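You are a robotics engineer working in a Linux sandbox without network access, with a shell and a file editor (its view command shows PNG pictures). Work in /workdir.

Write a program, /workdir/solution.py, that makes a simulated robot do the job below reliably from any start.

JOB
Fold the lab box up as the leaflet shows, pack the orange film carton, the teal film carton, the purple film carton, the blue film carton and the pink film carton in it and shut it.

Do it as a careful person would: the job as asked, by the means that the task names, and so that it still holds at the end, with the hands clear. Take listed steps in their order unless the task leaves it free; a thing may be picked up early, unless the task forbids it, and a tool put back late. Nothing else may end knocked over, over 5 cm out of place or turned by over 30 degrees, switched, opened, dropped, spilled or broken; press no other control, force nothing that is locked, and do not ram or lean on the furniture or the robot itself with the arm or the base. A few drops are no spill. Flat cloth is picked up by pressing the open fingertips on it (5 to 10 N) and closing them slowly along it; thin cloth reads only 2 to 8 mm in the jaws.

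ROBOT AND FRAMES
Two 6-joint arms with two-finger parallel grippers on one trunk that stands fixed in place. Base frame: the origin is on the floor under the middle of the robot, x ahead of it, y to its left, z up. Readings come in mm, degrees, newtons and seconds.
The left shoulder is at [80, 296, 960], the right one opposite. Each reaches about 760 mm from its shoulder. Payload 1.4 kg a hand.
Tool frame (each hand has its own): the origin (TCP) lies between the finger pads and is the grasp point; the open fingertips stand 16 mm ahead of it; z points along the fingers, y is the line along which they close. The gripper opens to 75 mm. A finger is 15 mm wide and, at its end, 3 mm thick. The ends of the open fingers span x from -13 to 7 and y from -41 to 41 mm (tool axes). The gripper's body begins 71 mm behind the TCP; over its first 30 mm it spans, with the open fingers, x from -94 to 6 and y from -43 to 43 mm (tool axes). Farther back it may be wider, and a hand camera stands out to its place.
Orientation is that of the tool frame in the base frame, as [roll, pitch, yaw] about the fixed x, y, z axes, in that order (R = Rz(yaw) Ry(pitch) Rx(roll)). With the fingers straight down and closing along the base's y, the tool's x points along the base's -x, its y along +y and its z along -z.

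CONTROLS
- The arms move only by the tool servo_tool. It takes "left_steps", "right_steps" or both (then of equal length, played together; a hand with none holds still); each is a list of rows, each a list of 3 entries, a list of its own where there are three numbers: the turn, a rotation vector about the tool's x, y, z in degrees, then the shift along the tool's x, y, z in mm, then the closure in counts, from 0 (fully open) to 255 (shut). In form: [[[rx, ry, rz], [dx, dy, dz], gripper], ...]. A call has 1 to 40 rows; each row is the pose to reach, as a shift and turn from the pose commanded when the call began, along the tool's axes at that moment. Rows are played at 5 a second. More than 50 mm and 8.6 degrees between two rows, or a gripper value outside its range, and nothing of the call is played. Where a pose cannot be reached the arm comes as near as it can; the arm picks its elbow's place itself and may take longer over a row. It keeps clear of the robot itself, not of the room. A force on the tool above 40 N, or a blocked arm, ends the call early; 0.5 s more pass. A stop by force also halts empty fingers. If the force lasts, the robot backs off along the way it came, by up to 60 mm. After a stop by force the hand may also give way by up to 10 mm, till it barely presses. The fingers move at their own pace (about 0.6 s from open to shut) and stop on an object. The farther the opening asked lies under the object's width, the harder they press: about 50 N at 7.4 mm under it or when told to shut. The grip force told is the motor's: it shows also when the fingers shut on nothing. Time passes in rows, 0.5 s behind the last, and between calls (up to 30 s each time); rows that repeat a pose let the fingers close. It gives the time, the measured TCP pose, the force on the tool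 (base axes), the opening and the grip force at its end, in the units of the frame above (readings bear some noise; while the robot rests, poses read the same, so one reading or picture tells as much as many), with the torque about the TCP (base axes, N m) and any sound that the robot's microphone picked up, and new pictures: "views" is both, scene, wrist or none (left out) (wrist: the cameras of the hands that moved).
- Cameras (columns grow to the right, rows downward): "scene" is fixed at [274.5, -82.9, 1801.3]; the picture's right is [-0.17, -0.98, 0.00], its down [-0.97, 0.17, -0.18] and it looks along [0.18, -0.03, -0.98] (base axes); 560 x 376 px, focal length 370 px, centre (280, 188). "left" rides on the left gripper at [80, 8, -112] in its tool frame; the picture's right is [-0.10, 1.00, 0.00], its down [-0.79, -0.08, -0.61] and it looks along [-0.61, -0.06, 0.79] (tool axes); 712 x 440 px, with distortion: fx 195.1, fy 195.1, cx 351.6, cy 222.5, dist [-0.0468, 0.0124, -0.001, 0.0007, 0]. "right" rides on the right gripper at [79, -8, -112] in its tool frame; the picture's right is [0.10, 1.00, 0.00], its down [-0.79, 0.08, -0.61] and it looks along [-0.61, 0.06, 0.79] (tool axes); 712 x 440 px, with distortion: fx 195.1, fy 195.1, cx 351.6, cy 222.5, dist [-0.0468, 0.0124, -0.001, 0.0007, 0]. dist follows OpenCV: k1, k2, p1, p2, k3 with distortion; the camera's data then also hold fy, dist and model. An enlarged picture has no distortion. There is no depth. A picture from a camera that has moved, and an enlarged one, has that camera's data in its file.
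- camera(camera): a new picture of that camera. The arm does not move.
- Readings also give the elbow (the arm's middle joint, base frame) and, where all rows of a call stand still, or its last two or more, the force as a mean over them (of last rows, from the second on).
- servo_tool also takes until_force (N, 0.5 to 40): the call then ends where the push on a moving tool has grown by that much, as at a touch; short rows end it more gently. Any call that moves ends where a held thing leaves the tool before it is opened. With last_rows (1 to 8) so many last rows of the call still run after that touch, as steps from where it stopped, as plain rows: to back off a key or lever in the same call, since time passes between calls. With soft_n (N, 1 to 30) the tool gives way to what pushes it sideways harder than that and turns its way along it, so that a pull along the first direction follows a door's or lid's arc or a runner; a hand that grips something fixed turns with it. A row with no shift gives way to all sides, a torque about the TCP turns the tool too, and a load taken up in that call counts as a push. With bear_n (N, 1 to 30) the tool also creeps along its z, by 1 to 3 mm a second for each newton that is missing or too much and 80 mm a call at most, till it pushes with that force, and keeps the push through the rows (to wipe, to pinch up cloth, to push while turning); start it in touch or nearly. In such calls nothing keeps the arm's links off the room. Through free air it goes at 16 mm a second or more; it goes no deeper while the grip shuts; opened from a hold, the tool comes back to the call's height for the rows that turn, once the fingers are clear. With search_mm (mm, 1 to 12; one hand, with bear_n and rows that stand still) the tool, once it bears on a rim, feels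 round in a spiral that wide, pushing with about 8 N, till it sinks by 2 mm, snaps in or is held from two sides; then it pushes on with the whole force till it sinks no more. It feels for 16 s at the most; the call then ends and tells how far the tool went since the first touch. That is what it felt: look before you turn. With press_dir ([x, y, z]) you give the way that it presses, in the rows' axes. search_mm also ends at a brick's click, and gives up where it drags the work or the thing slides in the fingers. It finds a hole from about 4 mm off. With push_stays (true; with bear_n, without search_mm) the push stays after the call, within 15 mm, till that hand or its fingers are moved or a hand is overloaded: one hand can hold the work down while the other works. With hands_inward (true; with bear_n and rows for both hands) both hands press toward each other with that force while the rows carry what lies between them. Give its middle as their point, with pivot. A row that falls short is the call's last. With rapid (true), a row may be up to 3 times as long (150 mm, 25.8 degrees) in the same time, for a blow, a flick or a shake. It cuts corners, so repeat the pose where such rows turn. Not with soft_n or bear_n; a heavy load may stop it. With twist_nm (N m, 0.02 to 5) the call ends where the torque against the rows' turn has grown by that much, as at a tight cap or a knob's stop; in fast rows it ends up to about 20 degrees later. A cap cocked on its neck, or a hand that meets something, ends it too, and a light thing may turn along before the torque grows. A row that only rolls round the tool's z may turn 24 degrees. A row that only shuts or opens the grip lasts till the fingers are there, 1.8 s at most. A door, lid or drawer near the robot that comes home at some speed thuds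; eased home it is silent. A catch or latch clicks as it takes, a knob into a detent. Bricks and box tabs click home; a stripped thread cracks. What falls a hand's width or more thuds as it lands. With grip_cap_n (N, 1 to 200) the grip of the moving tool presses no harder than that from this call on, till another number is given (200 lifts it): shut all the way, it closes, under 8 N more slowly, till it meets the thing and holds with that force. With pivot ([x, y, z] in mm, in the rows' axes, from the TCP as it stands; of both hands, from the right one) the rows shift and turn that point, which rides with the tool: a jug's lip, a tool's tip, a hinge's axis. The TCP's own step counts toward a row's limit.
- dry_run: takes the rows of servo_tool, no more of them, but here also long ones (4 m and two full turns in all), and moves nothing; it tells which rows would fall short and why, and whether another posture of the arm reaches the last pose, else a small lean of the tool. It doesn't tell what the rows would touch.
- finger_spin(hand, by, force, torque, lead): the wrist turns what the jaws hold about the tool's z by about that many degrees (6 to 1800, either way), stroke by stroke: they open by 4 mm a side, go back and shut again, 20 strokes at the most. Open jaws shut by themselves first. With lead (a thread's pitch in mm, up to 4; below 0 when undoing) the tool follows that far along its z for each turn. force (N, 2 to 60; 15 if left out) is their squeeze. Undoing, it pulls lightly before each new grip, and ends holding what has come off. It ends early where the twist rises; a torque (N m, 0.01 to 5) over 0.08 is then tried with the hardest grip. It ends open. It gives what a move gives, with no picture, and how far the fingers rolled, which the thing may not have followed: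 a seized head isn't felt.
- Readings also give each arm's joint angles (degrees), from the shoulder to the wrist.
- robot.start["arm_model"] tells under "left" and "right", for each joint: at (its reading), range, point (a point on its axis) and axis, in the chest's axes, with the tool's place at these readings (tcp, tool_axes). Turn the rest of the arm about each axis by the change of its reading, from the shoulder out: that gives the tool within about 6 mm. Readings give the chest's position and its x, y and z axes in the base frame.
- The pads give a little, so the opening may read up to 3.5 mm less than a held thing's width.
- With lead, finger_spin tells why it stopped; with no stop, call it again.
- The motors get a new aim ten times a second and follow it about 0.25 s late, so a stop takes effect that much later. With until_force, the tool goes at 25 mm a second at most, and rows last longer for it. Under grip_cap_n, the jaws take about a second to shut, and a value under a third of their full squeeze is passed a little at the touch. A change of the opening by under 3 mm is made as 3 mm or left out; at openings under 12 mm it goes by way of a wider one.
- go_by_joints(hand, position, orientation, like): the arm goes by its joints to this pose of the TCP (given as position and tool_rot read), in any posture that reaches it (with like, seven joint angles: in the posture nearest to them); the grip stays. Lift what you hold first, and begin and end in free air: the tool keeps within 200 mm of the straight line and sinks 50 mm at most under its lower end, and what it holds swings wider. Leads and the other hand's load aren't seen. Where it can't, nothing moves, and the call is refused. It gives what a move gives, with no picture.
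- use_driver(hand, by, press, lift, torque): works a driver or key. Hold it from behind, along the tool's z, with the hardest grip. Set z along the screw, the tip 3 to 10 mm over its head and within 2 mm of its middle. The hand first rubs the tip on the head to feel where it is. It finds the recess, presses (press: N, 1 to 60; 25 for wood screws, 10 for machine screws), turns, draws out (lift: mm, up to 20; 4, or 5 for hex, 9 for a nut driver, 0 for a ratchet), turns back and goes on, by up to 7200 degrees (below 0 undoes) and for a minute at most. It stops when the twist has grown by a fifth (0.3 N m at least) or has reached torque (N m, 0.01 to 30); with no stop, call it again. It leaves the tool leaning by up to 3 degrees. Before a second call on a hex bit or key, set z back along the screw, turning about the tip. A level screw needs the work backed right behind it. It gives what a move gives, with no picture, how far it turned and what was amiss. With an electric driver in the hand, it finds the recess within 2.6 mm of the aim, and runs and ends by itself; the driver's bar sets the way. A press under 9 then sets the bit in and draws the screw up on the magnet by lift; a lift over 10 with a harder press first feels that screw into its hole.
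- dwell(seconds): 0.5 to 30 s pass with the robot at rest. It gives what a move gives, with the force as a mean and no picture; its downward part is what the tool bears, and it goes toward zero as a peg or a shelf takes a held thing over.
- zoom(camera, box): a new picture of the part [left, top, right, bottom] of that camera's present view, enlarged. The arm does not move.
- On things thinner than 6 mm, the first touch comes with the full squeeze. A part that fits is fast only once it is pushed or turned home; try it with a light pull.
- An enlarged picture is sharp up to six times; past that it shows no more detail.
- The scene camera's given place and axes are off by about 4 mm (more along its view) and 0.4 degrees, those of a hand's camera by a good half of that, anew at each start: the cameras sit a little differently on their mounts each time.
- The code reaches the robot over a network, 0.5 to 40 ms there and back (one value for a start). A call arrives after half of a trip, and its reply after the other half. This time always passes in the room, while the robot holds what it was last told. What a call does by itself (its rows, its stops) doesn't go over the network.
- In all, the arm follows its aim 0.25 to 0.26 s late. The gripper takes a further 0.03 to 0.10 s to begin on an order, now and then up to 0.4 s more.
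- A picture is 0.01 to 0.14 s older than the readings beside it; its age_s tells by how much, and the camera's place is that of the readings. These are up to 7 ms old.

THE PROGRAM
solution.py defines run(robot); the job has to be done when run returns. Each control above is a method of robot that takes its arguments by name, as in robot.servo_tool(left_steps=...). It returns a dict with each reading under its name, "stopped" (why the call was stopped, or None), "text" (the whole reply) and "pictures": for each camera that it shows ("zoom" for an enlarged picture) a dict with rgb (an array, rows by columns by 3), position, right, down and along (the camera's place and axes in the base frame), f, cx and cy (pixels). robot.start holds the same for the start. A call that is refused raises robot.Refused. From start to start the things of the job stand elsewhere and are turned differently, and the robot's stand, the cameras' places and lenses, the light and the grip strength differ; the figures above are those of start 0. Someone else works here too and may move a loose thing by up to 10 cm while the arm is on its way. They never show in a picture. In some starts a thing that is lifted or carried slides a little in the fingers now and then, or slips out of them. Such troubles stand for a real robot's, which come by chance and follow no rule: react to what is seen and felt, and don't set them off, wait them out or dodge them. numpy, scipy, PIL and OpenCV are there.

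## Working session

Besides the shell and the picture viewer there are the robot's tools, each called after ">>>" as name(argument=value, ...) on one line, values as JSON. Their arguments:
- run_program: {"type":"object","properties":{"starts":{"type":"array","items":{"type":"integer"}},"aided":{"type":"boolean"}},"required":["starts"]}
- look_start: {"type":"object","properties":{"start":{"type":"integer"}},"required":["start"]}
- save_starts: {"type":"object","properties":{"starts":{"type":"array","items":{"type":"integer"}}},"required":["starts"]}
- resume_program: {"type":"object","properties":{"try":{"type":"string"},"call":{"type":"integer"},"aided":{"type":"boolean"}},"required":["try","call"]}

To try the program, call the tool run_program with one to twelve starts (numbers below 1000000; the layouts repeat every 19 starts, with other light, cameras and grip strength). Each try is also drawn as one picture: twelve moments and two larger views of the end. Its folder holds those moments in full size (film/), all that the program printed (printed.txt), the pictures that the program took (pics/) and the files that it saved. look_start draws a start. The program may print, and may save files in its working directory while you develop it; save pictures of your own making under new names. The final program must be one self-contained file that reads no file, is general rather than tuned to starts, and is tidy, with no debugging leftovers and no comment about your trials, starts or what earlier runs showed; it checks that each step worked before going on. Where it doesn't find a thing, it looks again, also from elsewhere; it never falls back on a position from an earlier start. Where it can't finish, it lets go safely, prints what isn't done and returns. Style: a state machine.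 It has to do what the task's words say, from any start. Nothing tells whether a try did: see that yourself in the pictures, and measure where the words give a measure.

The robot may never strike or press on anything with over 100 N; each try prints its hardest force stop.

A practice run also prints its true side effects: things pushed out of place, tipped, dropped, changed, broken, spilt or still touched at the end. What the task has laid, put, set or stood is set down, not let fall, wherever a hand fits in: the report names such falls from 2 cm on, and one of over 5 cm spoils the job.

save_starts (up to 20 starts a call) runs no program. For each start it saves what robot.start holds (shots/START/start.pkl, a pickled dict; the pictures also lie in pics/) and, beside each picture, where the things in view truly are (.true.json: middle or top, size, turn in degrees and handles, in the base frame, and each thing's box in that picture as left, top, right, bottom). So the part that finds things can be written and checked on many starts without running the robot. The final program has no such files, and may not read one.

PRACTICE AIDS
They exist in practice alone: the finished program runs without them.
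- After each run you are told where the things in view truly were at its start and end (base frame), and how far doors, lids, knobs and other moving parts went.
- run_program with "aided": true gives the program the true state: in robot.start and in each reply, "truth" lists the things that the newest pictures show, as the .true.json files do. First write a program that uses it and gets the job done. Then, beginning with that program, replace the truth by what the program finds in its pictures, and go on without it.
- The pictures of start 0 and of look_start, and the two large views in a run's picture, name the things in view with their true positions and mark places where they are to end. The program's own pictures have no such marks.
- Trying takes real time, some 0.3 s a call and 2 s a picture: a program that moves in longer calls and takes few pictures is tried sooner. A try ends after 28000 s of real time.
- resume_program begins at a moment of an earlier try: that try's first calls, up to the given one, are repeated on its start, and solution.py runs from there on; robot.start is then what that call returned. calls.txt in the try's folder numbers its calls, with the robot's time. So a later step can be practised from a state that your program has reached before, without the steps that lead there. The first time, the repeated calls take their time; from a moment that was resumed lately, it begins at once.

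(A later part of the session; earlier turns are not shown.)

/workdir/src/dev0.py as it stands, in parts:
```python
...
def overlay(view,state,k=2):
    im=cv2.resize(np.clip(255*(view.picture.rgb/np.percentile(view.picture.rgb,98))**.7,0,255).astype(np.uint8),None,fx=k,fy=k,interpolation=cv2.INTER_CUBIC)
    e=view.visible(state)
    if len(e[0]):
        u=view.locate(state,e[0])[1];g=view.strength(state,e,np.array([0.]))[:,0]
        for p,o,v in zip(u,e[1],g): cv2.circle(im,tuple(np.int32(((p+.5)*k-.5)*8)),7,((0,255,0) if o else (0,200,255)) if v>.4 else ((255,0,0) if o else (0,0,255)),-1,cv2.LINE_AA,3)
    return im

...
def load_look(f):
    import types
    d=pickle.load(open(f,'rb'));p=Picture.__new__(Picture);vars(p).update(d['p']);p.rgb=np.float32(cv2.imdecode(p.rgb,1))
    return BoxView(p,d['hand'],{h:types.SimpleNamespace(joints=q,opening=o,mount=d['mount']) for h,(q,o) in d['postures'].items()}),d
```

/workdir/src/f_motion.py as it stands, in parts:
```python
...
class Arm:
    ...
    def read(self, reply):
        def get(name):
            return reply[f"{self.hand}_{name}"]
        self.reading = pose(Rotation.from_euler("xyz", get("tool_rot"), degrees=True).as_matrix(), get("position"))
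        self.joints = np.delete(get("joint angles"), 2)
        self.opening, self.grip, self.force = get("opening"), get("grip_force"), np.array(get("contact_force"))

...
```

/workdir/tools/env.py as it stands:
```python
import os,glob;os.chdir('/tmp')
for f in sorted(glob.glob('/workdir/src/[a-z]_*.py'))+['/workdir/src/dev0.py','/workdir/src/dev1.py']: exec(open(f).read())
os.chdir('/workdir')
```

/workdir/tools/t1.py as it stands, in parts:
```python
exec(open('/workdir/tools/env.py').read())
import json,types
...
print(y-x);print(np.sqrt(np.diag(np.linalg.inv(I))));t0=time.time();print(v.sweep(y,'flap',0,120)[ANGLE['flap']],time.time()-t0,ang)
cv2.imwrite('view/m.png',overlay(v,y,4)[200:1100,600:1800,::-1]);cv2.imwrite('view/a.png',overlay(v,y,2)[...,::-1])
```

>>> run_program(starts=[0,1,2,3,4,5,6,7,8,9], aided=true)

```text
start 0: the program ran to its end; ended at 47 s after 34 calls; force stops 0; side effects: none; picture: runs/073_start0/film.png
truly, at the start (base frame, mm): lab box middle [394.0, 88.0, 741.0], turned 159.0 degrees; orange film carton middle [564.0, 309.0, 754.0], turned -103.0 degrees; lab box inside top [393.0, 86.0, 743.0], turned 159.0 degrees; teal film carton middle [630.0, 189.0, 754.0], turned -91.0 degrees; purple film carton middle [604.0, 58.0, 754.0], turned 5.0 degrees; blue film carton middle [562.0, -58.0, 758.0], turned 20.0 degrees; pink film carton middle [727.0, -179.0, 758.0], turned 44.0 degrees; lab box right front ear middle [333.0, 222.0, 741.0], turned to -0.0 degrees (shut 90.0, open 0.0); lab box right side middle [296.0, 126.0, 741.0], turned to -0.0 degrees (shut 90.0, open 0.0); lab box front wall middle [431.0, 182.0, 741.0], turned to -0.0 degrees (shut 90.0, open 0.0); lab box wall top middle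 [441.0, 207.0, 741.0], turned to -0.0 degrees (shut 90.0, open 0.0); lab box inner wall middle [450.0, 233.0, 741.0], turned to 0.0 degrees (shut 90.0, open 0.0); lab box right back ear middle [259.0, 33.0, 741.0], turned to 0.0 degrees (shut 90.0, open 0.0); lab box left front ear middle [530.0, 145.0, 741.0], turned to -0.0 degrees (shut 90.0, open 0.0); lab box back wall middle [357.0, -6.0, 741.0], turned to -0.0 degrees (shut 90.0, open 0.0); lab box left side middle [492.0, 50.0, 741.0], turned to -0.0 degrees (shut 90.0, open 0.0)
truly, at the end (base frame, mm): lab box middle [394.0, 88.0, 741.0], turned 159.0 degrees; orange film carton middle [564.0, 309.0, 754.0], turned -103.0 degrees; lab box inside top [393.0, 86.0, 743.0], turned 159.0 degrees; teal film carton middle [630.0, 189.0, 754.0], turned -91.0 degrees; purple film carton middle [604.0, 58.0, 754.0], turned 5.0 degrees; blue film carton middle [562.0, -58.0, 758.0], turned 20.0 degrees; pink film carton middle [727.0, -179.0, 758.0], turned 44.0 degrees; lab box right front ear middle [333.0, 222.0, 741.0], turned to -0.0 degrees (shut 90.0, open 0.0); lab box lid flap middle [290.0, -180.0, 741.0], turned to 0.0 degrees (shut 90.0, open 0.0); lab box inner wall middle [450.0, 233.0, 741.0], turned to 0.0 degrees (shut 90.0, open 0.0); lab box wall top middle [441.0, 207.0, 741.0], turned to -0.0 degrees (shut 90.0, open 0.0); lab box front wall middle [431.0, 182.0, 741.0], turned to -0.0 degrees (shut 90.0, open 0.0); lab box right side middle [296.0, 126.0, 741.0], turned to -0.0 degrees (shut 90.0, open 0.0); lab box left lid wing middle [410.0, -132.0, 741.0], turned to 0.0 degrees (shut 90.0, open 0.0); lab box lid middle [323.0, -95.0, 741.0], turned to -0.0 degrees (shut 90.0, open 0.0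); yellow-dotted cap middle [415.0, 525.0, 746.0], turned 90.0 degrees
truly, parts that move: lab box right front ear turns from 90 (shut) to 0 (open) degrees: -0 at the start, -0 to -0 on the way, -0 at the end; lab box right side turns from 90 (shut) to 0 (open) degrees: -0 at the start, -0 to -0 on the way, -0 at the end; lab box front wall turns from 90 (shut) to 0 (open) degrees: -0 at the start, -0 to -0 on the way, -0 at the end; lab box wall top turns from 90 (shut) to 0 (open) degrees: -0 at the start, -0 to -0 on the way, -0 at the end; lab box inner wall turns from 90 (shut) to 0 (open) degrees: 0 at the start, 0 to 0 on the way, 0 at the end; lab box right back ear turns from 90 (shut) to 0 (open) degrees: 0 at the start, 0 to 0 on the way, 0 at the end; lab box left front ear turns from 90 (shut) to 0 (open) degrees: -0 at the start, -0 to -0 on the way, -0 at the end; lab box back wall turns from 90 (shut) to 0 (open) degrees: -0 at the start, -0 to -0 on the way, -0 at the end

start 1: the program ran to its end; ended at 45 s after 34 calls; force stops 0; side effects: none; picture: runs/073_start1/film.png
truly, at the start (base frame, mm): lab box middle [362.0, -31.0, 741.0], turned 170.0 degrees; orange film carton middle [397.0, 204.0, 754.0], turned -136.0 degrees; lab box inside top [362.0, -33.0, 743.0], turned 170.0 degrees; teal film carton middle [584.0, 69.0, 754.0], turned 102.0 degrees; purple film carton middle [585.0, -30.0, 754.0], turned -62.0 degrees; blue film carton middle [531.0, -116.0, 758.0], turned -18.0 degrees; pink film carton middle [530.0, -267.0, 758.0], turned 175.0 degrees; green-taped lens middle [365.0, 515.0, 773.0], turned -105.0 degrees; green-dotted cap middle [270.0, 485.0, 746.0], turned 90.0 degrees; yellow-dotted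 cap middle [365.0, 425.0, 746.0], turned 90.0 degrees; grey lens cup middle [270.0, 575.0, 750.0], turned 90.0 degrees; blue-taped lens middle [365.0, 610.0, 769.0], turned -80.0 degrees; white-taped lens middle [465.0, 515.0, 776.0], turned -95.0 degrees; lab box lid flap middle [313.0, -314.0, 741.0], turned to 0.0 degrees (shut 90.0, open 0.0); blue-dotted cap middle [460.0, 425.0, 746.0], turned 90.0 degrees; yellow-taped lens middle [465.0, 610.0, 763.0], turned -70.0 degrees
truly, at the end (base frame, mm): lab box middle [362.0, -31.0, 741.0], turned 170.0 degrees; orange film carton middle [397.0, 204.0, 754.0], turned -136.0 degrees; lab box inside top [362.0, -33.0, 743.0], turned 170.0 degrees; teal film carton middle [584.0, 69.0, 754.0], turned 102.0 degrees; purple film carton middle [585.0, -30.0, 754.0], turned -62.0 degrees; blue film carton middle [531.0, -116.0, 758.0], turned -18.0 degrees; pink film carton middle [530.0, -267.0, 758.0], turned 175.0 degrees; lab box lid flap middle [313.0, -314.0, 741.0], turned to 0.0 degrees (shut 90.0, open 0.0); lab box lid middle [328.0, -225.0, 741.0], turned to 0.0 degrees (shut 90.0, open 0.0); lab box left lid wing middle [422.0, -244.0, 741.0], turned to 0.0 degrees (shut 90.0, open 0.0); lab box right lid wing middle [234.0, -211.0, 741.0], turned to 0.0 degrees (shut 90.0, open 0.0); yellow-dotted cap middle [365.0, 425.0, 746.0], turned 90.0 degrees; lab box back wall middle [345.0, -131.0, 741.0], turned to -0.0 degrees (shut 90.0, open 0.0); lab box inner wall middle [389.0, 121.0, 741.0], turned to 0.0 degrees (shut 90.0, open 0.0); lab box right front ear middle [276.0, 88.0, 741.0], turned to -0.0 degrees (shut 90.0, open 0.0); lab box wall top middle [384.0, 95.0, 741.0], turned to -0.0 degrees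 (shut 90.0, open 0.0)
truly, parts that move: lab box lid flap turns from 90 (shut) to 0 (open) degrees: 0 at the start, 0 to 0 on the way, 0 at the end; lab box inner wall turns from 90 (shut) to 0 (open) degrees: 0 at the start, 0 to 0 on the way, 0 at the end; lab box right front ear turns from 90 (shut) to 0 (open) degrees: -0 at the start, -0 to -0 on the way, -0 at the end; lab box wall top turns from 90 (shut) to 0 (open) degrees: -0 at the start, -0 to -0 on the way, -0 at the end; lab box lid turns from 90 (shut) to 0 (open) degrees: 0 at the start, 0 to 0 on the way, 0 at the end; lab box right lid wing turns from 90 (shut) to 0 (open) degrees: 0 at the start, 0 to 0 on the way, 0 at the end; lab box left lid wing turns from 90 (shut) to 0 (open) degrees: 0 at the start, 0 to 0 on the way, 0 at the end; lab box back wall turns from 90 (shut) to 0 (open) degrees: -0 at the start, -0 to -0 on the way, -0 at the end

start 2: the program ran to its end; ended at 45 s after 34 calls; force stops 0; side effects: none; picture: runs/073_start2/film.png
truly, at the start (base frame, mm): lab box middle [422.0, -67.0, 741.0], turned 167.0 degrees; orange film carton middle [570.0, 229.0, 754.0], turned -51.0 degrees; lab box inside top [422.0, -68.0, 743.0], turned 167.0 degrees; teal film carton middle [655.0, 147.0, 754.0], turned 85.0 degrees; purple film carton middle [631.0, 19.0, 754.0], turned 16.0 degrees; blue film carton middle [611.0, -170.0, 758.0], turned -50.0 degrees; pink film carton middle [720.0, -283.0, 758.0], turned -173.0 degrees; green-dotted cap middle [320.0, 485.0, 746.0], turned 90.0 degrees; green-taped lens middle [415.0, 515.0, 773.0], turned -105.0 degrees; grey lens cup middle [320.0, 575.0, 750.0], turned 90.0 degrees; yellow-dotted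 cap middle [415.0, 425.0, 746.0], turned 90.0 degrees; blue-taped lens middle [415.0, 610.0, 769.0], turned -80.0 degrees; lab box lid flap middle [358.0, -347.0, 741.0], turned to 0.0 degrees (shut 90.0, open 0.0); white-taped lens middle [515.0, 515.0, 776.0], turned -95.0 degrees; blue-dotted cap middle [510.0, 425.0, 746.0], turned 90.0 degrees; lab box right lid wing middle [285.0, -240.0, 741.0], turned to 0.0 degrees (shut 90.0, open 0.0)
truly, at the end (base frame, mm): lab box middle [422.0, -67.0, 741.0], turned 167.0 degrees; orange film carton middle [570.0, 229.0, 754.0], turned -51.0 degrees; lab box inside top [422.0, -68.0, 743.0], turned 167.0 degrees; teal film carton middle [655.0, 147.0, 754.0], turned 85.0 degrees; purple film carton middle [631.0, 19.0, 754.0], turned 16.0 degrees; blue film carton middle [611.0, -170.0, 758.0], turned -50.0 degrees; pink film carton middle [720.0, -283.0, 758.0], turned -173.0 degrees; lab box lid middle [379.0, -258.0, 741.0], turned to 0.0 degrees (shut 90.0, open 0.0); lab box lid flap middle [358.0, -347.0, 741.0], turned to 0.0 degrees (shut 90.0, open 0.0); lab box right lid wing middle [285.0, -240.0, 741.0], turned to 0.0 degrees (shut 90.0, open 0.0); lab box left lid wing middle [471.0, -282.0, 741.0], turned to 0.0 degrees (shut 90.0, open 0.0); lab box back wall middle [400.0, -165.0, 741.0], turned to -0.0 degrees (shut 90.0, open 0.0); yellow-dotted cap middle [415.0, 425.0, 746.0], turned 90.0 degrees; lab box right back ear middle [297.0, -141.0, 741.0], turned to 0.0 degrees (shut 90.0, open 0.0); green-dotted cap middle [320.0, 485.0, 746.0], turned 90.0 degrees; lab box left back ear middle [503.0, -188.0, 741.0], turned to 0.0 degrees (shut 90.0, open 0.0)
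truly, parts that move: lab box lid flap turns from 90 (shut) to 0 (open) degrees: 0 at the start, 0 to 0 on the way, 0 at the end; lab box right lid wing turns from 90 (shut) to 0 (open) degrees: 0 at the start, 0 to 0 on the way, 0 at the end; lab box right front ear turns from 90 (shut) to 0 (open) degrees: -0 at the start, -0 to -0 on the way, -0 at the end; lab box inner wall turns from 90 (shut) to 0 (open) degrees: 0 at the start, 0 to 0 on the way, 0 at the end; lab box lid turns from 90 (shut) to 0 (open) degrees: 0 at the start, 0 to 0 on the way, 0 at the end; lab box right back ear turns from 90 (shut) to 0 (open) degrees: 0 at the start, 0 to 0 on the way, 0 at the end; lab box back wall turns from 90 (shut) to 0 (open) degrees: -0 at the start, -0 to -0 on the way, -0 at the end; lab box left lid wing turns from 90 (shut) to 0 (open) degrees: 0 at the start, 0 to 0 on the way, 0 at the end

start 3: the program ran to its end; ended at 45 s after 34 calls; force stops 0; side effects: none; picture: runs/073_start3/film.png
truly, at the start (base frame, mm): lab box middle [376.0, -61.0, 741.0], turned 152.0 degrees; orange film carton middle [604.0, 83.0, 754.0], turned 18.0 degrees; lab box inside top [376.0, -63.0, 743.0], turned 152.0 degrees; teal film carton middle [483.0, 250.0, 754.0], turned 126.0 degrees; purple film carton middle [548.0, -154.0, 754.0], turned 103.0 degrees; blue film carton middle [506.0, -279.0, 758.0], turned -110.0 degrees; pink film carton middle [624.0, -52.0, 758.0], turned 89.0 degrees; lab box back wall middle [329.0, -150.0, 741.0], turned to -0.0 degrees (shut 90.0, open 0.0); lab box left back ear middle [423.0, -199.0, 741.0], turned to 0.0 degrees (shut 90.0, open 0.0); lab box lid middle [285.0, -235.0, 741.0],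 turned to 0.0 degrees (shut 90.0, open 0.0); lab box left lid wing middle [368.0, -282.0, 741.0], turned to 0.0 degrees (shut 90.0, open 0.0); lab box left side middle [470.0, -110.0, 741.0], turned to -0.0 degrees (shut 90.0, open 0.0); lab box right back ear middle [236.0, -101.0, 741.0], turned to 0.0 degrees (shut 90.0, open 0.0); lab box right lid wing middle [199.0, -193.0, 741.0], turned to 0.0 degrees (shut 90.0, open 0.0); lab box right front ear middle [331.0, 79.0, 741.0], turned to -0.0 degrees (shut 90.0, open 0.0); lab box lid flap middle [242.0, -315.0, 741.0], turned to 0.0 degrees (shut 90.0, open 0.0)
truly, at the end (base frame, mm): lab box middle [376.0, -61.0, 741.0], turned 152.0 degrees; orange film carton middle [604.0, 83.0, 754.0], turned 18.0 degrees; lab box inside top [376.0, -63.0, 743.0], turned 152.0 degrees; teal film carton middle [483.0, 250.0, 754.0], turned 126.0 degrees; purple film carton middle [548.0, -154.0, 754.0], turned 103.0 degrees; blue film carton middle [506.0, -279.0, 758.0], turned -110.0 degrees; pink film carton middle [624.0, -52.0, 758.0], turned 89.0 degrees; lab box left lid wing middle [368.0, -282.0, 741.0], turned to 0.0 degrees (shut 90.0, open 0.0); lab box lid middle [285.0, -235.0, 741.0], turned to 0.0 degrees (shut 90.0, open 0.0); lab box lid flap middle [242.0, -315.0, 741.0], turned to 0.0 degrees (shut 90.0, open 0.0); lab box left back ear middle [423.0, -199.0, 741.0], turned to 0.0 degrees (shut 90.0, open 0.0); yellow-dotted cap middle [365.0, 425.0, 746.0], turned 90.0 degrees; lab box back wall middle [329.0, -150.0, 741.0], turned to -0.0 degrees (shut 90.0, open 0.0); lab box right lid wing middle [199.0, -193.0, 741.0], turned to 0.0 degrees (shut 90.0, open 0.0); blue-dotted cap middle [460.0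, 425.0, 746.0], turned 90.0 degrees; green-taped lens middle [365.0, 515.0, 773.0], turned -105.0 degrees
truly, parts that move: lab box back wall turns from 90 (shut) to 0 (open) degrees: -0 at the start, -0 to -0 on the way, -0 at the end; lab box left back ear turns from 90 (shut) to 0 (open) degrees: 0 at the start, 0 to 0 on the way, 0 at the end; lab box lid turns from 90 (shut) to 0 (open) degrees: 0 at the start, 0 to 0 on the way, 0 at the end; lab box left lid wing turns from 90 (shut) to 0 (open) degrees: 0 at the start, 0 to 0 on the way, 0 at the end; lab box left side turns from 90 (shut) to 0 (open) degrees: -0 at the start, -0 to -0 on the way, -0 at the end; lab box right back ear turns from 90 (shut) to 0 (open) degrees: 0 at the start, 0 to 0 on the way, 0 at the end; lab box right lid wing turns from 90 (shut) to 0 (open) degrees: 0 at the start, 0 to 0 on the way, 0 at the end; lab box right front ear turns from 90 (shut) to 0 (open) degrees: -0 at the start, -0 to -0 on the way, -0 at the end

start 4: the program ran to its end; ended at 45 s after 34 calls; force stops 0; side effects: none; picture: runs/073_start4/film.png
truly, at the start (base frame, mm): lab box middle [332.0, 152.0, 741.0], turned -179.0 degrees; orange film carton middle [531.0, 87.0, 754.0], turned 21.0 degrees; lab box inside top [332.0, 151.0, 743.0], turned -179.0 degrees; teal film carton middle [627.0, 211.0, 754.0], turned -11.0 degrees; purple film carton middle [522.0, 15.0, 754.0], turned -11.0 degrees; blue film carton middle [504.0, -87.0, 758.0], turned -10.0 degrees; pink film carton middle [524.0, -216.0, 758.0], turned 40.0 degrees; lab box right side middle [226.0, 151.0, 741.0], turned to -0.0 degrees (shut 90.0, open 0.0); lab box back wall middle [333.0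, 52.0, 741.0], turned to -0.0 degrees (shut 90.0, open 0.0); lab box right back ear middle [228.0, 51.0, 741.0], turned to 0.0 degrees (shut 90.0, open 0.0); lab box front wall middle [331.0, 253.0, 741.0], turned to -0.0 degrees (shut 90.0, open 0.0); lab box left side middle [437.0, 154.0, 741.0], turned to -0.0 degrees (shut 90.0, open 0.0); lab box right front ear middle [225.0, 253.0, 741.0], turned to -0.0 degrees (shut 90.0, open 0.0); lab box wall top middle [330.0, 280.0, 741.0], turned to -0.0 degrees (shut 90.0, open 0.0); lab box left back ear middle [438.0, 53.0, 741.0], turned to 0.0 degrees (shut 90.0, open 0.0); lab box inner wall middle [330.0, 307.0, 741.0], turned to 0.0 degrees (shut 90.0, open 0.0)
truly, at the end (base frame, mm): lab box middle [332.0, 152.0, 741.0], turned -179.0 degrees; orange film carton middle [531.0, 87.0, 754.0], turned 21.0 degrees; lab box inside top [332.0, 151.0, 743.0], turned -179.0 degrees; teal film carton middle [627.0, 211.0, 754.0], turned -11.0 degrees; purple film carton middle [522.0, 15.0, 754.0], turned -11.0 degrees; blue film carton middle [504.0, -87.0, 758.0], turned -10.0 degrees; pink film carton middle [524.0, -216.0, 758.0], turned 40.0 degrees; lab box inner wall middle [330.0, 307.0, 741.0], turned to 0.0 degrees (shut 90.0, open 0.0); lab box wall top middle [330.0, 280.0, 741.0], turned to -0.0 degrees (shut 90.0, open 0.0); lab box front wall middle [331.0, 253.0, 741.0], turned to -0.0 degrees (shut 90.0, open 0.0); lab box right front ear middle [225.0, 253.0, 741.0], turned to -0.0 degrees (shut 90.0, open 0.0); lab box left front ear middle [436.0, 256.0, 741.0], turned to -0.0 degrees (shut 90.0, open 0.0); lab box lid flap middle [335.0, -135.0, 741.0], turned to 0.0 degrees (shut 90.0,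 open 0.0); yellow-dotted cap middle [315.0, 475.0, 746.0], turned 90.0 degrees; lab box right side middle [226.0, 151.0, 741.0], turned to -0.0 degrees (shut 90.0, open 0.0); lab box left side middle [437.0, 154.0, 741.0], turned to -0.0 degrees (shut 90.0, open 0.0)
truly, parts that move: lab box right side turns from 90 (shut) to 0 (open) degrees: -0 at the start, -0 to -0 on the way, -0 at the end; lab box back wall turns from 90 (shut) to 0 (open) degrees: -0 at the start, -0 to -0 on the way, -0 at the end; lab box right back ear turns from 90 (shut) to 0 (open) degrees: 0 at the start, 0 to 0 on the way, 0 at the end; lab box front wall turns from 90 (shut) to 0 (open) degrees: -0 at the start, -0 to -0 on the way, -0 at the end; lab box left side turns from 90 (shut) to 0 (open) degrees: -0 at the start, -0 to -0 on the way, -0 at the end; lab box right front ear turns from 90 (shut) to 0 (open) degrees: -0 at the start, -0 to -0 on the way, -0 at the end; lab box wall top turns from 90 (shut) to 0 (open) degrees: -0 at the start, -0 to -0 on the way, -0 at the end; lab box left back ear turns from 90 (shut) to 0 (open) degrees: 0 at the start, 0 to 0 on the way, 0 at the end

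start 5: the program ran to its end; ended at 45 s after 34 calls; force stops 0; side effects: none; picture: runs/073_start5/film.png
truly, at the start (base frame, mm): lab box middle [328.0, 95.0, 741.0], turned 176.0 degrees; orange film carton middle [562.0, 38.0, 754.0], turned 94.0 degrees; lab box inside top [328.0, 93.0, 743.0], turned 176.0 degrees; teal film carton middle [519.0, -58.0, 754.0], turned 64.0 degrees; purple film carton middle [525.0, 155.0, 754.0], turned 114.0 degrees; blue film carton middle [514.0, -151.0, 758.0], turned -91.0 degrees; pink film carton middle [354.0, -290.0, 758.0], turned -5.0 degrees; lab box front wall middle [336.0, 196.0, 741.0], turned to -0.0 degrees (shut 90.0, open 0.0); lab box wall top middle [338.0, 223.0, 741.0], turned to -0.0 degrees (shut 90.0, open 0.0); lab box inner wall middle [340.0, 250.0, 741.0], turned to 0.0 degrees (shut 90.0, open 0.0); lab box left front ear middle [441.0, 190.0, 741.0], turned to -0.0 degrees (shut 90.0, open 0.0); lab box left side middle [434.0, 87.0, 741.0], turned to -0.0 degrees (shut 90.0, open 0.0); lab box right front ear middle [230.0, 205.0, 741.0], turned to -0.0 degrees (shut 90.0, open 0.0); lab box right side middle [223.0, 103.0, 741.0], turned to -0.0 degrees (shut 90.0, open 0.0); lab box lid flap middle [307.0, -191.0, 741.0], turned to 0.0 degrees (shut 90.0, open 0.0); lab box lid middle [314.0, -101.0, 741.0], turned to 0.0 degrees (shut 90.0, open 0.0)
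truly, at the end (base frame, mm): lab box middle [328.0, 95.0, 741.0], turned 176.0 degrees; orange film carton middle [562.0, 38.0, 754.0], turned 94.0 degrees; lab box inside top [328.0, 93.0, 743.0], turned 176.0 degrees; teal film carton middle [519.0, -58.0, 754.0], turned 64.0 degrees; purple film carton middle [525.0, 155.0, 754.0], turned 114.0 degrees; blue film carton middle [514.0, -151.0, 758.0], turned -91.0 degrees; pink film carton middle [354.0, -290.0, 758.0], turned -5.0 degrees; lab box inner wall middle [340.0, 250.0, 741.0], turned to 0.0 degrees (shut 90.0, open 0.0); lab box wall top middle [338.0, 223.0, 741.0], turned to -0.0 degrees (shut 90.0, open 0.0); lab box front wall middle [336.0, 196.0, 741.0], turned to -0.0 degrees (shut 90.0, open 0.0); lab box lid flap middle [307.0, -191.0, 741.0], turned to 0.0 degrees (shut 90.0, open 0.0); yellow-dotted cap middle [315.0, 425.0, 746.0], turned 90.0 degrees; lab box right front ear middle [230.0, 205.0, 741.0], turned to -0.0 degrees (shut 90.0, open 0.0); blue-dotted cap middle [410.0, 425.0, 746.0], turned 90.0 degrees; lab box left front ear middle [441.0, 190.0, 741.0], turned to -0.0 degrees (shut 90.0, open 0.0); green-taped lens middle [315.0, 515.0, 773.0], turned -105.0 degrees
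truly, parts that move: lab box front wall turns from 90 (shut) to 0 (open) degrees: -0 at the start, -0 to -0 on the way, -0 at the end; lab box wall top turns from 90 (shut) to 0 (open) degrees: -0 at the start, -0 to -0 on the way, -0 at the end; lab box inner wall turns from 90 (shut) to 0 (open) degrees: 0 at the start, 0 to 0 on the way, 0 at the end; lab box left front ear turns from 90 (shut) to 0 (open) degrees: -0 at the start, -0 to -0 on the way, -0 at the end; lab box left side turns from 90 (shut) to 0 (open) degrees: -0 at the start, -0 to -0 on the way, -0 at the end; lab box right front ear turns from 90 (shut) to 0 (open) degrees: -0 at the start, -0 to -0 on the way, -0 at the end; lab box right side turns from 90 (shut) to 0 (open) degrees: -0 at the start, -0 to -0 on the way, -0 at the end; lab box lid flap turns from 90 (shut) to 0 (open) degrees: 0 at the start, 0 to 0 on the way, 0 at the end

start 6: the program ran to its end; ended at 44 s after 34 calls; force stops 0; side effects: none; picture: runs/073_start6/film.png
truly, at the start (base frame, mm): lab box middle [313.0, 24.0, 741.0], turned 175.0 degrees; orange film carton middle [551.0, 254.0, 754.0], turned -63.0 degrees; lab box inside top [313.0, 22.0, 743.0], turned 175.0 degrees; teal film carton middle [584.0, 156.0, 754.0], turned 174.0 degrees; purple film carton middle [489.0, 42.0, 754.0], turned 46.0 degrees; blue film carton middle [552.0, -253.0, 758.0], turned 40.0 degrees; pink film carton middle [502.0, -74.0, 758.0], turned 38.0 degrees; green-taped lens middle [315.0, 515.0, 773.0], turned -105.0 degrees; blue-taped lens middle [315.0, 610.0, 769.0], turned -80.0 degrees; white-taped lens middle [415.0, 515.0, 776.0], turned -95.0 degrees; lab box left lid wing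 middle [392.0, -182.0, 741.0], turned to 0.0 degrees (shut 90.0, open 0.0); lab box lid middle [297.0, -172.0, 741.0], turned to 0.0 degrees (shut 90.0, open 0.0); grey lens cup middle [220.0, 575.0, 750.0], turned 90.0 degrees; yellow-taped lens middle [415.0, 610.0, 763.0], turned -70.0 degrees; lab box left back ear middle [410.0, -84.0, 741.0], turned to 0.0 degrees (shut 90.0, open 0.0); green-dotted cap middle [220.0, 485.0, 746.0], turned 90.0 degrees
truly, at the end (base frame, mm): lab box middle [313.0, 24.0, 741.0], turned 175.0 degrees; orange film carton middle [551.0, 254.0, 754.0], turned -63.0 degrees; lab box inside top [313.0, 22.0, 743.0], turned 175.0 degrees; teal film carton middle [584.0, 156.0, 754.0], turned 174.0 degrees; purple film carton middle [489.0, 42.0, 754.0], turned 46.0 degrees; blue film carton middle [552.0, -253.0, 758.0], turned 40.0 degrees; pink film carton middle [502.0, -74.0, 758.0], turned 38.0 degrees; lab box lid flap middle [290.0, -262.0, 741.0], turned to 0.0 degrees (shut 90.0, open 0.0); lab box inner wall middle [326.0, 179.0, 741.0], turned to 0.0 degrees (shut 90.0, open 0.0); lab box lid middle [297.0, -172.0, 741.0], turned to 0.0 degrees (shut 90.0, open 0.0); lab box wall top middle [323.0, 152.0, 741.0], turned to -0.0 degrees (shut 90.0, open 0.0); yellow-dotted cap middle [315.0, 425.0, 746.0], turned 90.0 degrees; lab box left lid wing middle [392.0, -182.0, 741.0], turned to 0.0 degrees (shut 90.0, open 0.0); lab box front wall middle [321.0, 125.0, 741.0], turned to -0.0 degrees (shut 90.0, open 0.0); lab box right front ear middle [216.0, 135.0, 741.0], turned to -0.0 degrees (shut 90.0, open 0.0); blue-dotted cap middle [410.0, 425.0, 746.0], turned 90.0 degrees
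truly, parts that move: lab box left lid wing turns from 90 (shut) to 0 (open) degrees: 0 at the start, 0 to 0 on the way, 0 at the end; lab box lid turns from 90 (shut) to 0 (open) degrees: 0 at the start, 0 to 0 on the way, 0 at the end; lab box left back ear turns from 90 (shut) to 0 (open) degrees: 0 at the start, 0 to 0 on the way, 0 at the end; lab box back wall turns from 90 (shut) to 0 (open) degrees: -0 at the start, -0 to -0 on the way, -0 at the end; lab box lid flap turns from 90 (shut) to 0 (open) degrees: 0 at the start, 0 to 0 on the way, 0 at the end; lab box right lid wing turns from 90 (shut) to 0 (open) degrees: 0 at the start, 0 to 0 on the way, 0 at the end; lab box inner wall turns from 90 (shut) to 0 (open) degrees: 0 at the start, 0 to 0 on the way, 0 at the end; lab box right back ear turns from 90 (shut) to 0 (open) degrees: 0 at the start, 0 to 0 on the way, 0 at the end

start 7: the program ran to its end; ended at 46 s after 34 calls; force stops 0; side effects: none; picture: runs/073_start7/film.png
truly, at the start (base frame, mm): lab box middle [327.0, 110.0, 741.0], turned -168.0 degrees; orange film carton middle [585.0, 394.0, 754.0], turned 154.0 degrees; lab box inside top [327.0, 109.0, 743.0], turned -168.0 degrees; teal film carton middle [626.0, 60.0, 754.0], turned -79.0 degrees; purple film carton middle [541.0, 175.0, 754.0], turned 90.0 degrees; blue film carton middle [546.0, 16.0, 758.0], turned -84.0 degrees; pink film carton middle [519.0, 98.0, 758.0], turned 169.0 degrees; lab box lid middle [369.0, -81.0, 741.0], turned to 0.0 degrees (shut 90.0, open 0.0); lab box inner wall middle [293.0, 262.0, 741.0], turned to 0.0 degrees (shut 90.0, open 0.0); lab box right lid wing middle [276.0, -105.0, 741.0], turned to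 0.0 degrees (shut 90.0, open 0.0); lab box wall top middle [299.0, 236.0, 741.0], turned to -0.0 degrees (shut 90.0, open 0.0); lab box left front ear middle [408.0, 233.0, 741.0], turned to -0.0 degrees (shut 90.0, open 0.0); lab box front wall middle [305.0, 209.0, 741.0], turned to -0.0 degrees (shut 90.0, open 0.0); lab box back wall middle [348.0, 12.0, 741.0], turned to -0.0 degrees (shut 90.0, open 0.0); lab box right back ear middle [245.0, -10.0, 741.0], turned to 0.0 degrees (shut 90.0, open 0.0); lab box lid flap middle [388.0, -170.0, 741.0], turned to 0.0 degrees (shut 90.0, open 0.0)
truly, at the end (base frame, mm): lab box middle [327.0, 110.0, 741.0], turned -168.0 degrees; orange film carton middle [585.0, 394.0, 754.0], turned 154.0 degrees; lab box inside top [327.0, 109.0, 743.0], turned -168.0 degrees; teal film carton middle [626.0, 60.0, 754.0], turned -79.0 degrees; purple film carton middle [541.0, 175.0, 754.0], turned 90.0 degrees; blue film carton middle [546.0, 16.0, 758.0], turned -84.0 degrees; pink film carton middle [519.0, 98.0, 758.0], turned 169.0 degrees; lab box inner wall middle [293.0, 262.0, 741.0], turned to 0.0 degrees (shut 90.0, open 0.0); lab box wall top middle [299.0, 236.0, 741.0], turned to -0.0 degrees (shut 90.0, open 0.0); lab box front wall middle [305.0, 209.0, 741.0], turned to -0.0 degrees (shut 90.0, open 0.0); lab box left front ear middle [408.0, 233.0, 741.0], turned to -0.0 degrees (shut 90.0, open 0.0); lab box lid flap middle [388.0, -170.0, 741.0], turned to 0.0 degrees (shut 90.0, open 0.0); lab box right front ear middle [202.0, 188.0, 741.0], turned to -0.0 degrees (shut 90.0, open 0.0); lab box right lid wing middle [276.0, -105.0, 741.0], turned to 0.0 degrees (shut 90.0, open 0.0); lab box left side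 middle [430.0, 133.0, 741.0], turned to 0.0 degrees (shut 90.0, open 0.0); lab box lid middle [369.0, -81.0, 741.0], turned to 0.0 degrees (shut 90.0, open 0.0)
truly, parts that move: lab box lid turns from 90 (shut) to 0 (open) degrees: 0 at the start, 0 to 0 on the way, 0 at the end; lab box inner wall turns from 90 (shut) to 0 (open) degrees: 0 at the start, 0 to 0 on the way, 0 at the end; lab box right lid wing turns from 90 (shut) to 0 (open) degrees: 0 at the start, 0 to 0 on the way, 0 at the end; lab box wall top turns from 90 (shut) to 0 (open) degrees: -0 at the start, -0 to -0 on the way, -0 at the end; lab box left front ear turns from 90 (shut) to 0 (open) degrees: -0 at the start, -0 to -0 on the way, -0 at the end; lab box front wall turns from 90 (shut) to 0 (open) degrees: -0 at the start, -0 to -0 on the way, -0 at the end; lab box back wall turns from 90 (shut) to 0 (open) degrees: -0 at the start, -0 to -0 on the way, -0 at the end; lab box right back ear turns from 90 (shut) to 0 (open) degrees: 0 at the start, 0 to 0 on the way, 0 at the end

start 8: the program ran to its end; ended at 45 s after 34 calls; force stops 0; side effects: none; picture: runs/073_start8/film.png
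truly, at the start (base frame, mm): lab box middle [332.0, 26.0, 741.0], turned 173.0 degrees; orange film carton middle [370.0, 309.0, 754.0], turned 34.0 degrees; lab box inside top [331.0, 25.0, 743.0], turned 173.0 degrees; teal film carton middle [511.0, 356.0, 754.0], turned -177.0 degrees; purple film carton middle [538.0, 54.0, 754.0], turned -69.0 degrees; blue film carton middle [502.0, -155.0, 758.0], turned -170.0 degrees; pink film carton middle [510.0, -221.0, 758.0], turned 180.0 degrees; lab box wall top middle [348.0, 154.0, 741.0], turned to -0.0 degrees (shut 90.0, open 0.0); lab box front wall middle [345.0, 126.0, 741.0], turned to -0.0 degrees (shut 90.0, open 0.0); lab box right front ear middle [240.0, 142.0, 741.0], turned to -0.0 degrees (shut 90.0, open 0.0); lab box inner wall middle [352.0, 180.0, 741.0], turned to 0.0 degrees (shut 90.0, open 0.0); lab box right side middle [227.0, 40.0, 741.0], turned to -0.0 degrees (shut 90.0, open 0.0); lab box left front ear middle [449.0, 115.0, 741.0], turned to -0.0 degrees (shut 90.0, open 0.0); lab box lid flap middle [295.0, -258.0, 741.0], turned to 0.0 degrees (shut 90.0, open 0.0); lab box left side middle [436.0, 13.0, 741.0], turned to -0.0 degrees (shut 90.0, open 0.0); lab box back wall middle [319.0, -73.0, 741.0], turned to -0.0 degrees (shut 90.0, open 0.0)
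truly, at the end (base frame, mm): lab box middle [332.0, 26.0, 741.0], turned 173.0 degrees; orange film carton middle [370.0, 309.0, 754.0], turned 34.0 degrees; lab box inside top [331.0, 25.0, 743.0], turned 173.0 degrees; teal film carton middle [511.0, 356.0, 754.0], turned -177.0 degrees; purple film carton middle [538.0, 54.0, 754.0], turned -69.0 degrees; blue film carton middle [502.0, -155.0, 758.0], turned -170.0 degrees; pink film carton middle [510.0, -221.0, 758.0], turned 180.0 degrees; lab box lid flap middle [295.0, -258.0, 741.0], turned to 0.0 degrees (shut 90.0, open 0.0); lab box inner wall middle [352.0, 180.0, 741.0], turned to 0.0 degrees (shut 90.0, open 0.0); lab box lid middle [306.0, -168.0, 741.0], turned to 0.0 degrees (shut 90.0, open 0.0); lab box wall top middle [348.0, 154.0, 741.0], turned to -0.0 degrees (shut 90.0, open 0.0); lab box left lid wing middle [401.0, -183.0, 741.0], turned to 0.0 degrees (shut 90.0, open 0.0); lab box front wall middle [345.0, 126.0, 741.0], turned to -0.0 degrees (shut 90.0, open 0.0); lab box right front ear middle [240.0, 142.0, 741.0], turned to -0.0 degrees (shut 90.0, open 0.0); lab box right lid wing middle [212.0, -159.0, 741.0], turned to 0.0 degrees (shut 90.0, open 0.0); lab box left front ear middle [449.0, 115.0, 741.0], turned to -0.0 degrees (shut 90.0, open 0.0)
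truly, parts that move: lab box wall top turns from 90 (shut) to 0 (open) degrees: -0 at the start, -0 to -0 on the way, -0 at the end; lab box front wall turns from 90 (shut) to 0 (open) degrees: -0 at the start, -0 to -0 on the way, -0 at the end; lab box right front ear turns from 90 (shut) to 0 (open) degrees: -0 at the start, -0 to -0 on the way, -0 at the end; lab box inner wall turns from 90 (shut) to 0 (open) degrees: 0 at the start, 0 to 0 on the way, 0 at the end; lab box right side turns from 90 (shut) to 0 (open) degrees: -0 at the start, -0 to -0 on the way, -0 at the end; lab box left front ear turns from 90 (shut) to 0 (open) degrees: -0 at the start, -0 to -0 on the way, -0 at the end; lab box lid flap turns from 90 (shut) to 0 (open) degrees: 0 at the start, 0 to 0 on the way, 0 at the end; lab box left side turns from 90 (shut) to 0 (open) degrees: -0 at the start, -0 to -0 on the way, -0 at the end

start 9: the program ran to its end; ended at 28 s after 21 calls; force stops 0; side effects: none; picture: runs/073_start9/film.png
truly, at the start (base frame, mm): lab box middle [292.0, -72.0, 741.0], turned 142.0 degrees; orange film carton middle [465.0, 285.0, 754.0], turned -122.0 degrees; lab box inside top [291.0, -74.0, 743.0], turned 142.0 degrees; teal film carton middle [530.0, 81.0, 754.0], turned -98.0 degrees; purple film carton middle [446.0, 164.0, 754.0], turned 44.0 degrees; blue film carton middle [499.0, -98.0, 758.0], turned 1.0 degrees; pink film carton middle [461.0, -169.0, 758.0], turned 158.0 degrees; lab box left side middle [375.0, -138.0, 741.0], turned to -0.0 degrees (shut 90.0, open 0.0); green-taped lens middle [315.0, 515.0, 773.0], turned -105.0 degrees; lab box left back ear middle [313.0, -216.0, 741.0], turned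 to 0.0 degrees (shut 90.0, open 0.0); green-dotted cap middle [220.0, 485.0, 746.0], turned 90.0 degrees; yellow-dotted cap middle [315.0, 425.0, 746.0], turned 90.0 degrees; lab box back wall middle [230.0, -152.0, 741.0], turned to -0.0 degrees (shut 90.0, open 0.0); lab box left front ear middle [439.0, -58.0, 741.0], turned to -0.0 degrees (shut 90.0, open 0.0); grey lens cup middle [220.0, 575.0, 750.0], turned 90.0 degrees; blue-taped lens middle [315.0, 610.0, 769.0], turned -80.0 degrees
truly, at the end (base frame, mm): lab box middle [292.0, -72.0, 741.0], turned 142.0 degrees; orange film carton middle [465.0, 285.0, 754.0], turned -122.0 degrees; lab box inside top [291.0, -74.0, 743.0], turned 142.0 degrees; teal film carton middle [530.0, 81.0, 754.0], turned -98.0 degrees; purple film carton middle [446.0, 164.0, 754.0], turned 44.0 degrees; blue film carton middle [499.0, -98.0, 758.0], turned 1.0 degrees; pink film carton middle [461.0, -169.0, 758.0], turned 158.0 degrees; lab box lid middle [171.0, -226.0, 741.0], turned to -0.0 degrees (shut 90.0, open 0.0); lab box back wall middle [230.0, -152.0, 741.0], turned to -0.0 degrees (shut 90.0, open 0.0); lab box left lid wing middle [244.0, -288.0, 741.0], turned to 0.0 degrees (shut 90.0, open 0.0); lab box left back ear middle [313.0, -216.0, 741.0], turned to 0.0 degrees (shut 90.0, open 0.0); lab box right side middle [210.0, -7.0, 741.0], turned to 0.0 degrees (shut 90.0, open 0.0); lab box left side middle [375.0, -138.0, 741.0], turned to -0.0 degrees (shut 90.0, open 0.0); yellow-dotted cap middle [315.0, 425.0, 746.0], turned 90.0 degrees; blue-dotted cap middle [410.0, 425.0, 746.0], turned 90.0 degrees; lab box front wall middle [355.0, 7.0, 741.0], turned to -0.0 degrees (shut 90.0, open 0.0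)
truly, parts that move: lab box left side turns from 90 (shut) to 0 (open) degrees: -0 at the start, -0 to -0 on the way, -0 at the end; lab box left back ear turns from 90 (shut) to 0 (open) degrees: 0 at the start, 0 to 0 on the way, 0 at the end; lab box back wall turns from 90 (shut) to 0 (open) degrees: -0 at the start, -0 to -0 on the way, -0 at the end; lab box left front ear turns from 90 (shut) to 0 (open) degrees: -0 at the start, -0 to -0 on the way, -0 at the end; lab box front wall turns from 90 (shut) to 0 (open) degrees: -0 at the start, -0 to -0 on the way, -0 at the end; lab box left lid wing turns from 90 (shut) to 0 (open) degrees: 0 at the start, 0 to 0 on the way, 0 at the end; lab box wall top turns from 90 (shut) to 0 (open) degrees: -0 at the start, -0 to -0 on the way, -0 at the end; lab box lid turns from 90 (shut) to 0 (open) degrees: -0 at the start, -0 to -0 on the way, -0 at the end
```

```bash
cd /workdir; ./lg | awk '/look/{printf "%s:%s/%s ",$4,$5,$6; if($2==17||$2==33){ $1=$2=$3=$4=$5=$6=""; printf "%s\n",$0}; next}{print}' | sed 's/ok://g' | cut -c1-220
```

```text
== runs/073_start0
NO:0.00/0 0.77/339 mount [-2.5  0.9 -0.2]
0.78/224 NO:0.67/157 NO:0.66/161 0.92/286 0.71/146 0.91/258 1.00/117       [-5.1 12.2 1.5]
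left [-1.5 -0.2  0.7  1.9  1.3  1. ] [11.7 19.   3.3]
0.88/285 mount [-4.6 -0.9  1.9]
0.79/253 NO:0.61/125 NO:0.13/119 0.98/197 0.86/193 0.89/233 1.00/135       [-5.2 11.5 1.5]
right [ 1.4 -0.5  0.6 -2.6 -1.4 -0.2] [1.3 1.8 0.2]
47.0
== runs/073_start1
NO:0.00/0 0.99/338 mount [-0.1  2.3 -1.5]
0.85/221 0.99/124 0.99/269 0.98/123 1.00/234 1.00/136       [25.1 28.2 4.4]
left [-4.7  0.3  0.3 -0.5  0.6 -3.2] [8.  7.8 1.4]
0.88/328 mount [0.8 0.2 2.6]
0.95/305 0.81/153 0.90/207 0.81/200 1.00/227 1.00/123       [-3.1 -0.3 -0.4]
right [ 0.6  0.4 -0.   0.3  0.5 -3.2] [1.2 1.5 0.2]
45.3
== runs/073_start2
NO:0.00/0 0.99/332 mount False
0.86/265 0.99/92 0.92/198 1.00/165 0.99/233 0.99/134       [-15.3 -20.6 -3.8]
left [ 3.2 -0.2  1.  -3.8  0.4  1.7] [9.8 9.9 1.6]
0.96/322 mount [-1.7  1.6 -0.1]
0.89/298 0.78/125 0.82/213 0.99/206 0.97/191 0.79/192       [ -6.5 -13.7 -2.2]
right [-0.7 -0.1  1.   2.   2.9  1.2] [1.1 1.6 0.2]
45.0
== runs/073_start3
NO:0.00/0 0.99/275 mount [-1.2  2.3  2.2]
0.95/237 0.99/112 1.00/237 0.99/151 0.99/198 0.99/129       [13.1 19.1 3. ]
left [-2.3  0.2  0.5  0.3  2.3  0.3] [13.5 12.   2.1]
0.85/260 mount [-2.1  1.8  3.2]
0.98/298 0.92/130 0.98/167 0.86/227 0.98/172 0.87/143       [-12.9 -5.1 -1.1]
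right [-0.4 -0.1  1.1  2.4  1.8  2.7] [1.2 1.4 0.2]
45.1
== runs/073_start4
NO:0.00/0 0.86/268 mount [-2.2  1.   1.8]
0.84/263 0.89/157 0.89/185 0.85/184 0.94/212 1.00/123       [-10.7 3.8 -0.1]
left [0.3 0.1 0.6 1.7 2.7 2.6] [ 9.6 17.7  3.9]
0.89/337 mount [ 0.9 -2.3  1.8]
0.87/259 0.98/197 0.92/262 0.99/134 0.90/251 1.00/124       [-13.4 -0.4 -1.2]
right [-0.9  0.   1.5  2.9 -1.   1.4] [1.2 1.3 0.2]
45.4
== runs/073_start5
NO:0.00/0 0.83/236 mount [-2.  -1.6  2.7]
0.88/244 0.94/145 0.77/269 0.82/169 0.95/215 1.00/121       [3.1 7.3 1.1]
left [-1.   0.   0.3 -0.3  1.1  0.3] [13.3 18.1  3.8]
0.87/261 mount [-4.3 -1.7  2.7]
0.88/249 0.91/151 0.91/226 0.91/169 0.76/250 1.00/136       [-4.8 -3.5 -1.2]
right [-1.2  0.2  0.8  1.3 -0.4  1.9] [1.1 1.3 0.2]
45.1
== runs/073_start6
NO:0.00/0 0.99/173 mount False
0.90/267 0.97/146 0.92/300 0.97/132 0.97/256 1.00/128       [29.4 19. 4.1]
left [-3.2  0.1  0.  -3.7  1.9  0.3] [9.2 9.3 1.9]
0.82/239 mount [ 0.3 -0.9 -1.1]
0.96/300 0.82/171 0.94/214 0.87/181 0.80/245 1.00/133       [ 4.7 -4.6 -1. ]
right [-2.5  0.8 -0.2  0.9 -2.2  0.4] [1.1 1.3 0.2]
44.5
== runs/073_start7
NO:0.00/0 0.87/234 mount [-3.4 -0.8  1.8]
0.93/253 0.83/100 0.88/206 0.92/182 0.97/221 1.00/142       [18.7 7.5 1.8]
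left [-1.2 -0.  -0.3 -3.7  0.5 -0.7] [10.3 15.5  3.1]
0.93/371 mount [-2.1 -1.4  4.4]
0.87/301 0.99/140 0.96/325 0.80/186 0.99/254 1.00/137       [ 9. -8.8 -1.1]
right [-0.8 -0.5  1.1 -1.5  0.6 -4.8] [1.1 1.3 0.2]
45.8
== runs/073_start8
NO:0.00/0 0.91/230 mount [ 0.3  1.8 -4.8]
0.88/248 0.99/136 0.93/322 0.98/133 0.96/229 1.00/126       [16.2 17.2 2.9]
left [-3.   0.2  0.  -0.8  1.4  1.7] [10.6 11.   2.2]
0.80/257 mount [ 2.3 -3.6 -1.9]
0.83/270 0.83/156 0.83/273 0.81/202 0.91/256 1.00/116       [ 0.2 1.1 -0.4]
right [-0.2  0.3  0.3 -0.8 -0.6 -0.6] [1.1 1.3 0.2]
44.8
== runs/073_start9
NO:0.00/0 0.99/177 mount [ 0.9  1.6 -6.4]
0.81/249 NO:0.69/156 0.72/155 0.94/179 0.99/137 1.00/140 1.00/83       [16.8 2.6 0.2]
left [-0.2 -0.2  0.2 -3.5  0.7 -0. ] [22.9 15.5  3.6]
0.99/140 TIGHT 21 {'body': -11}
TEXT 21 right hand out of reach, approached as far as the arm can: row 10 (row 10: the arm would meet the robot's body; short by 14.0 mm and 2.0 degrees)
CRASH Trouble('a pose was out of reach') [('run', 886), ('move', 576), ('move_together', 595), ('play', 877), ('play', 613)]
```

```bash
cd /workdir && cat > tools/ov.py <<'E'
exec(open('/workdir/tools/env.py').read())
k=float(sys.argv[1]);ims=[]
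for a in sys.argv[2:]:
    r,n=a.split(':')
    for i in n.split(','):
        v,d=load_look(glob.glob('runs/%s*/look_%s.pkl'%(r,i) if len(r)==3 else 'runs/%s_start%s/look_%s.pkl'%(*r.split('_'),i))[0]);im=overlay(v,d['state'],2)
        im=cv2.resize(im,None,fx=k/2,fy=k/2,interpolation=cv2.INTER_AREA);cv2.putText(im,r+':'+i,(3,14),0,.5,(255,255,0));ims.append(im)
c=1 if k>1.2 else 2 if k>.7 else 3
while len(ims)%c: ims.append(ims[0]*0)
cv2.imwrite('view/m.png',np.vstack([np.hstack(ims[i:i+c]) for i in range(0,len(ims),c)])[...,::-1])
E
ls runs/073_start0 | tr '\n' ' '; python3 tools/ov.py 1 073_0:4,9,11,27
```

```text
calls.txt film film.png log.txt look_11.pkl look_13.pkl look_15.pkl look_17.pkl look_20.pkl look_23.pkl look_25.pkl look_27.pkl look_29.pkl look_31.pkl look_33.pkl look_4.pkl look_7.pkl look_9.pkl pics printed.txt solution.py 
```

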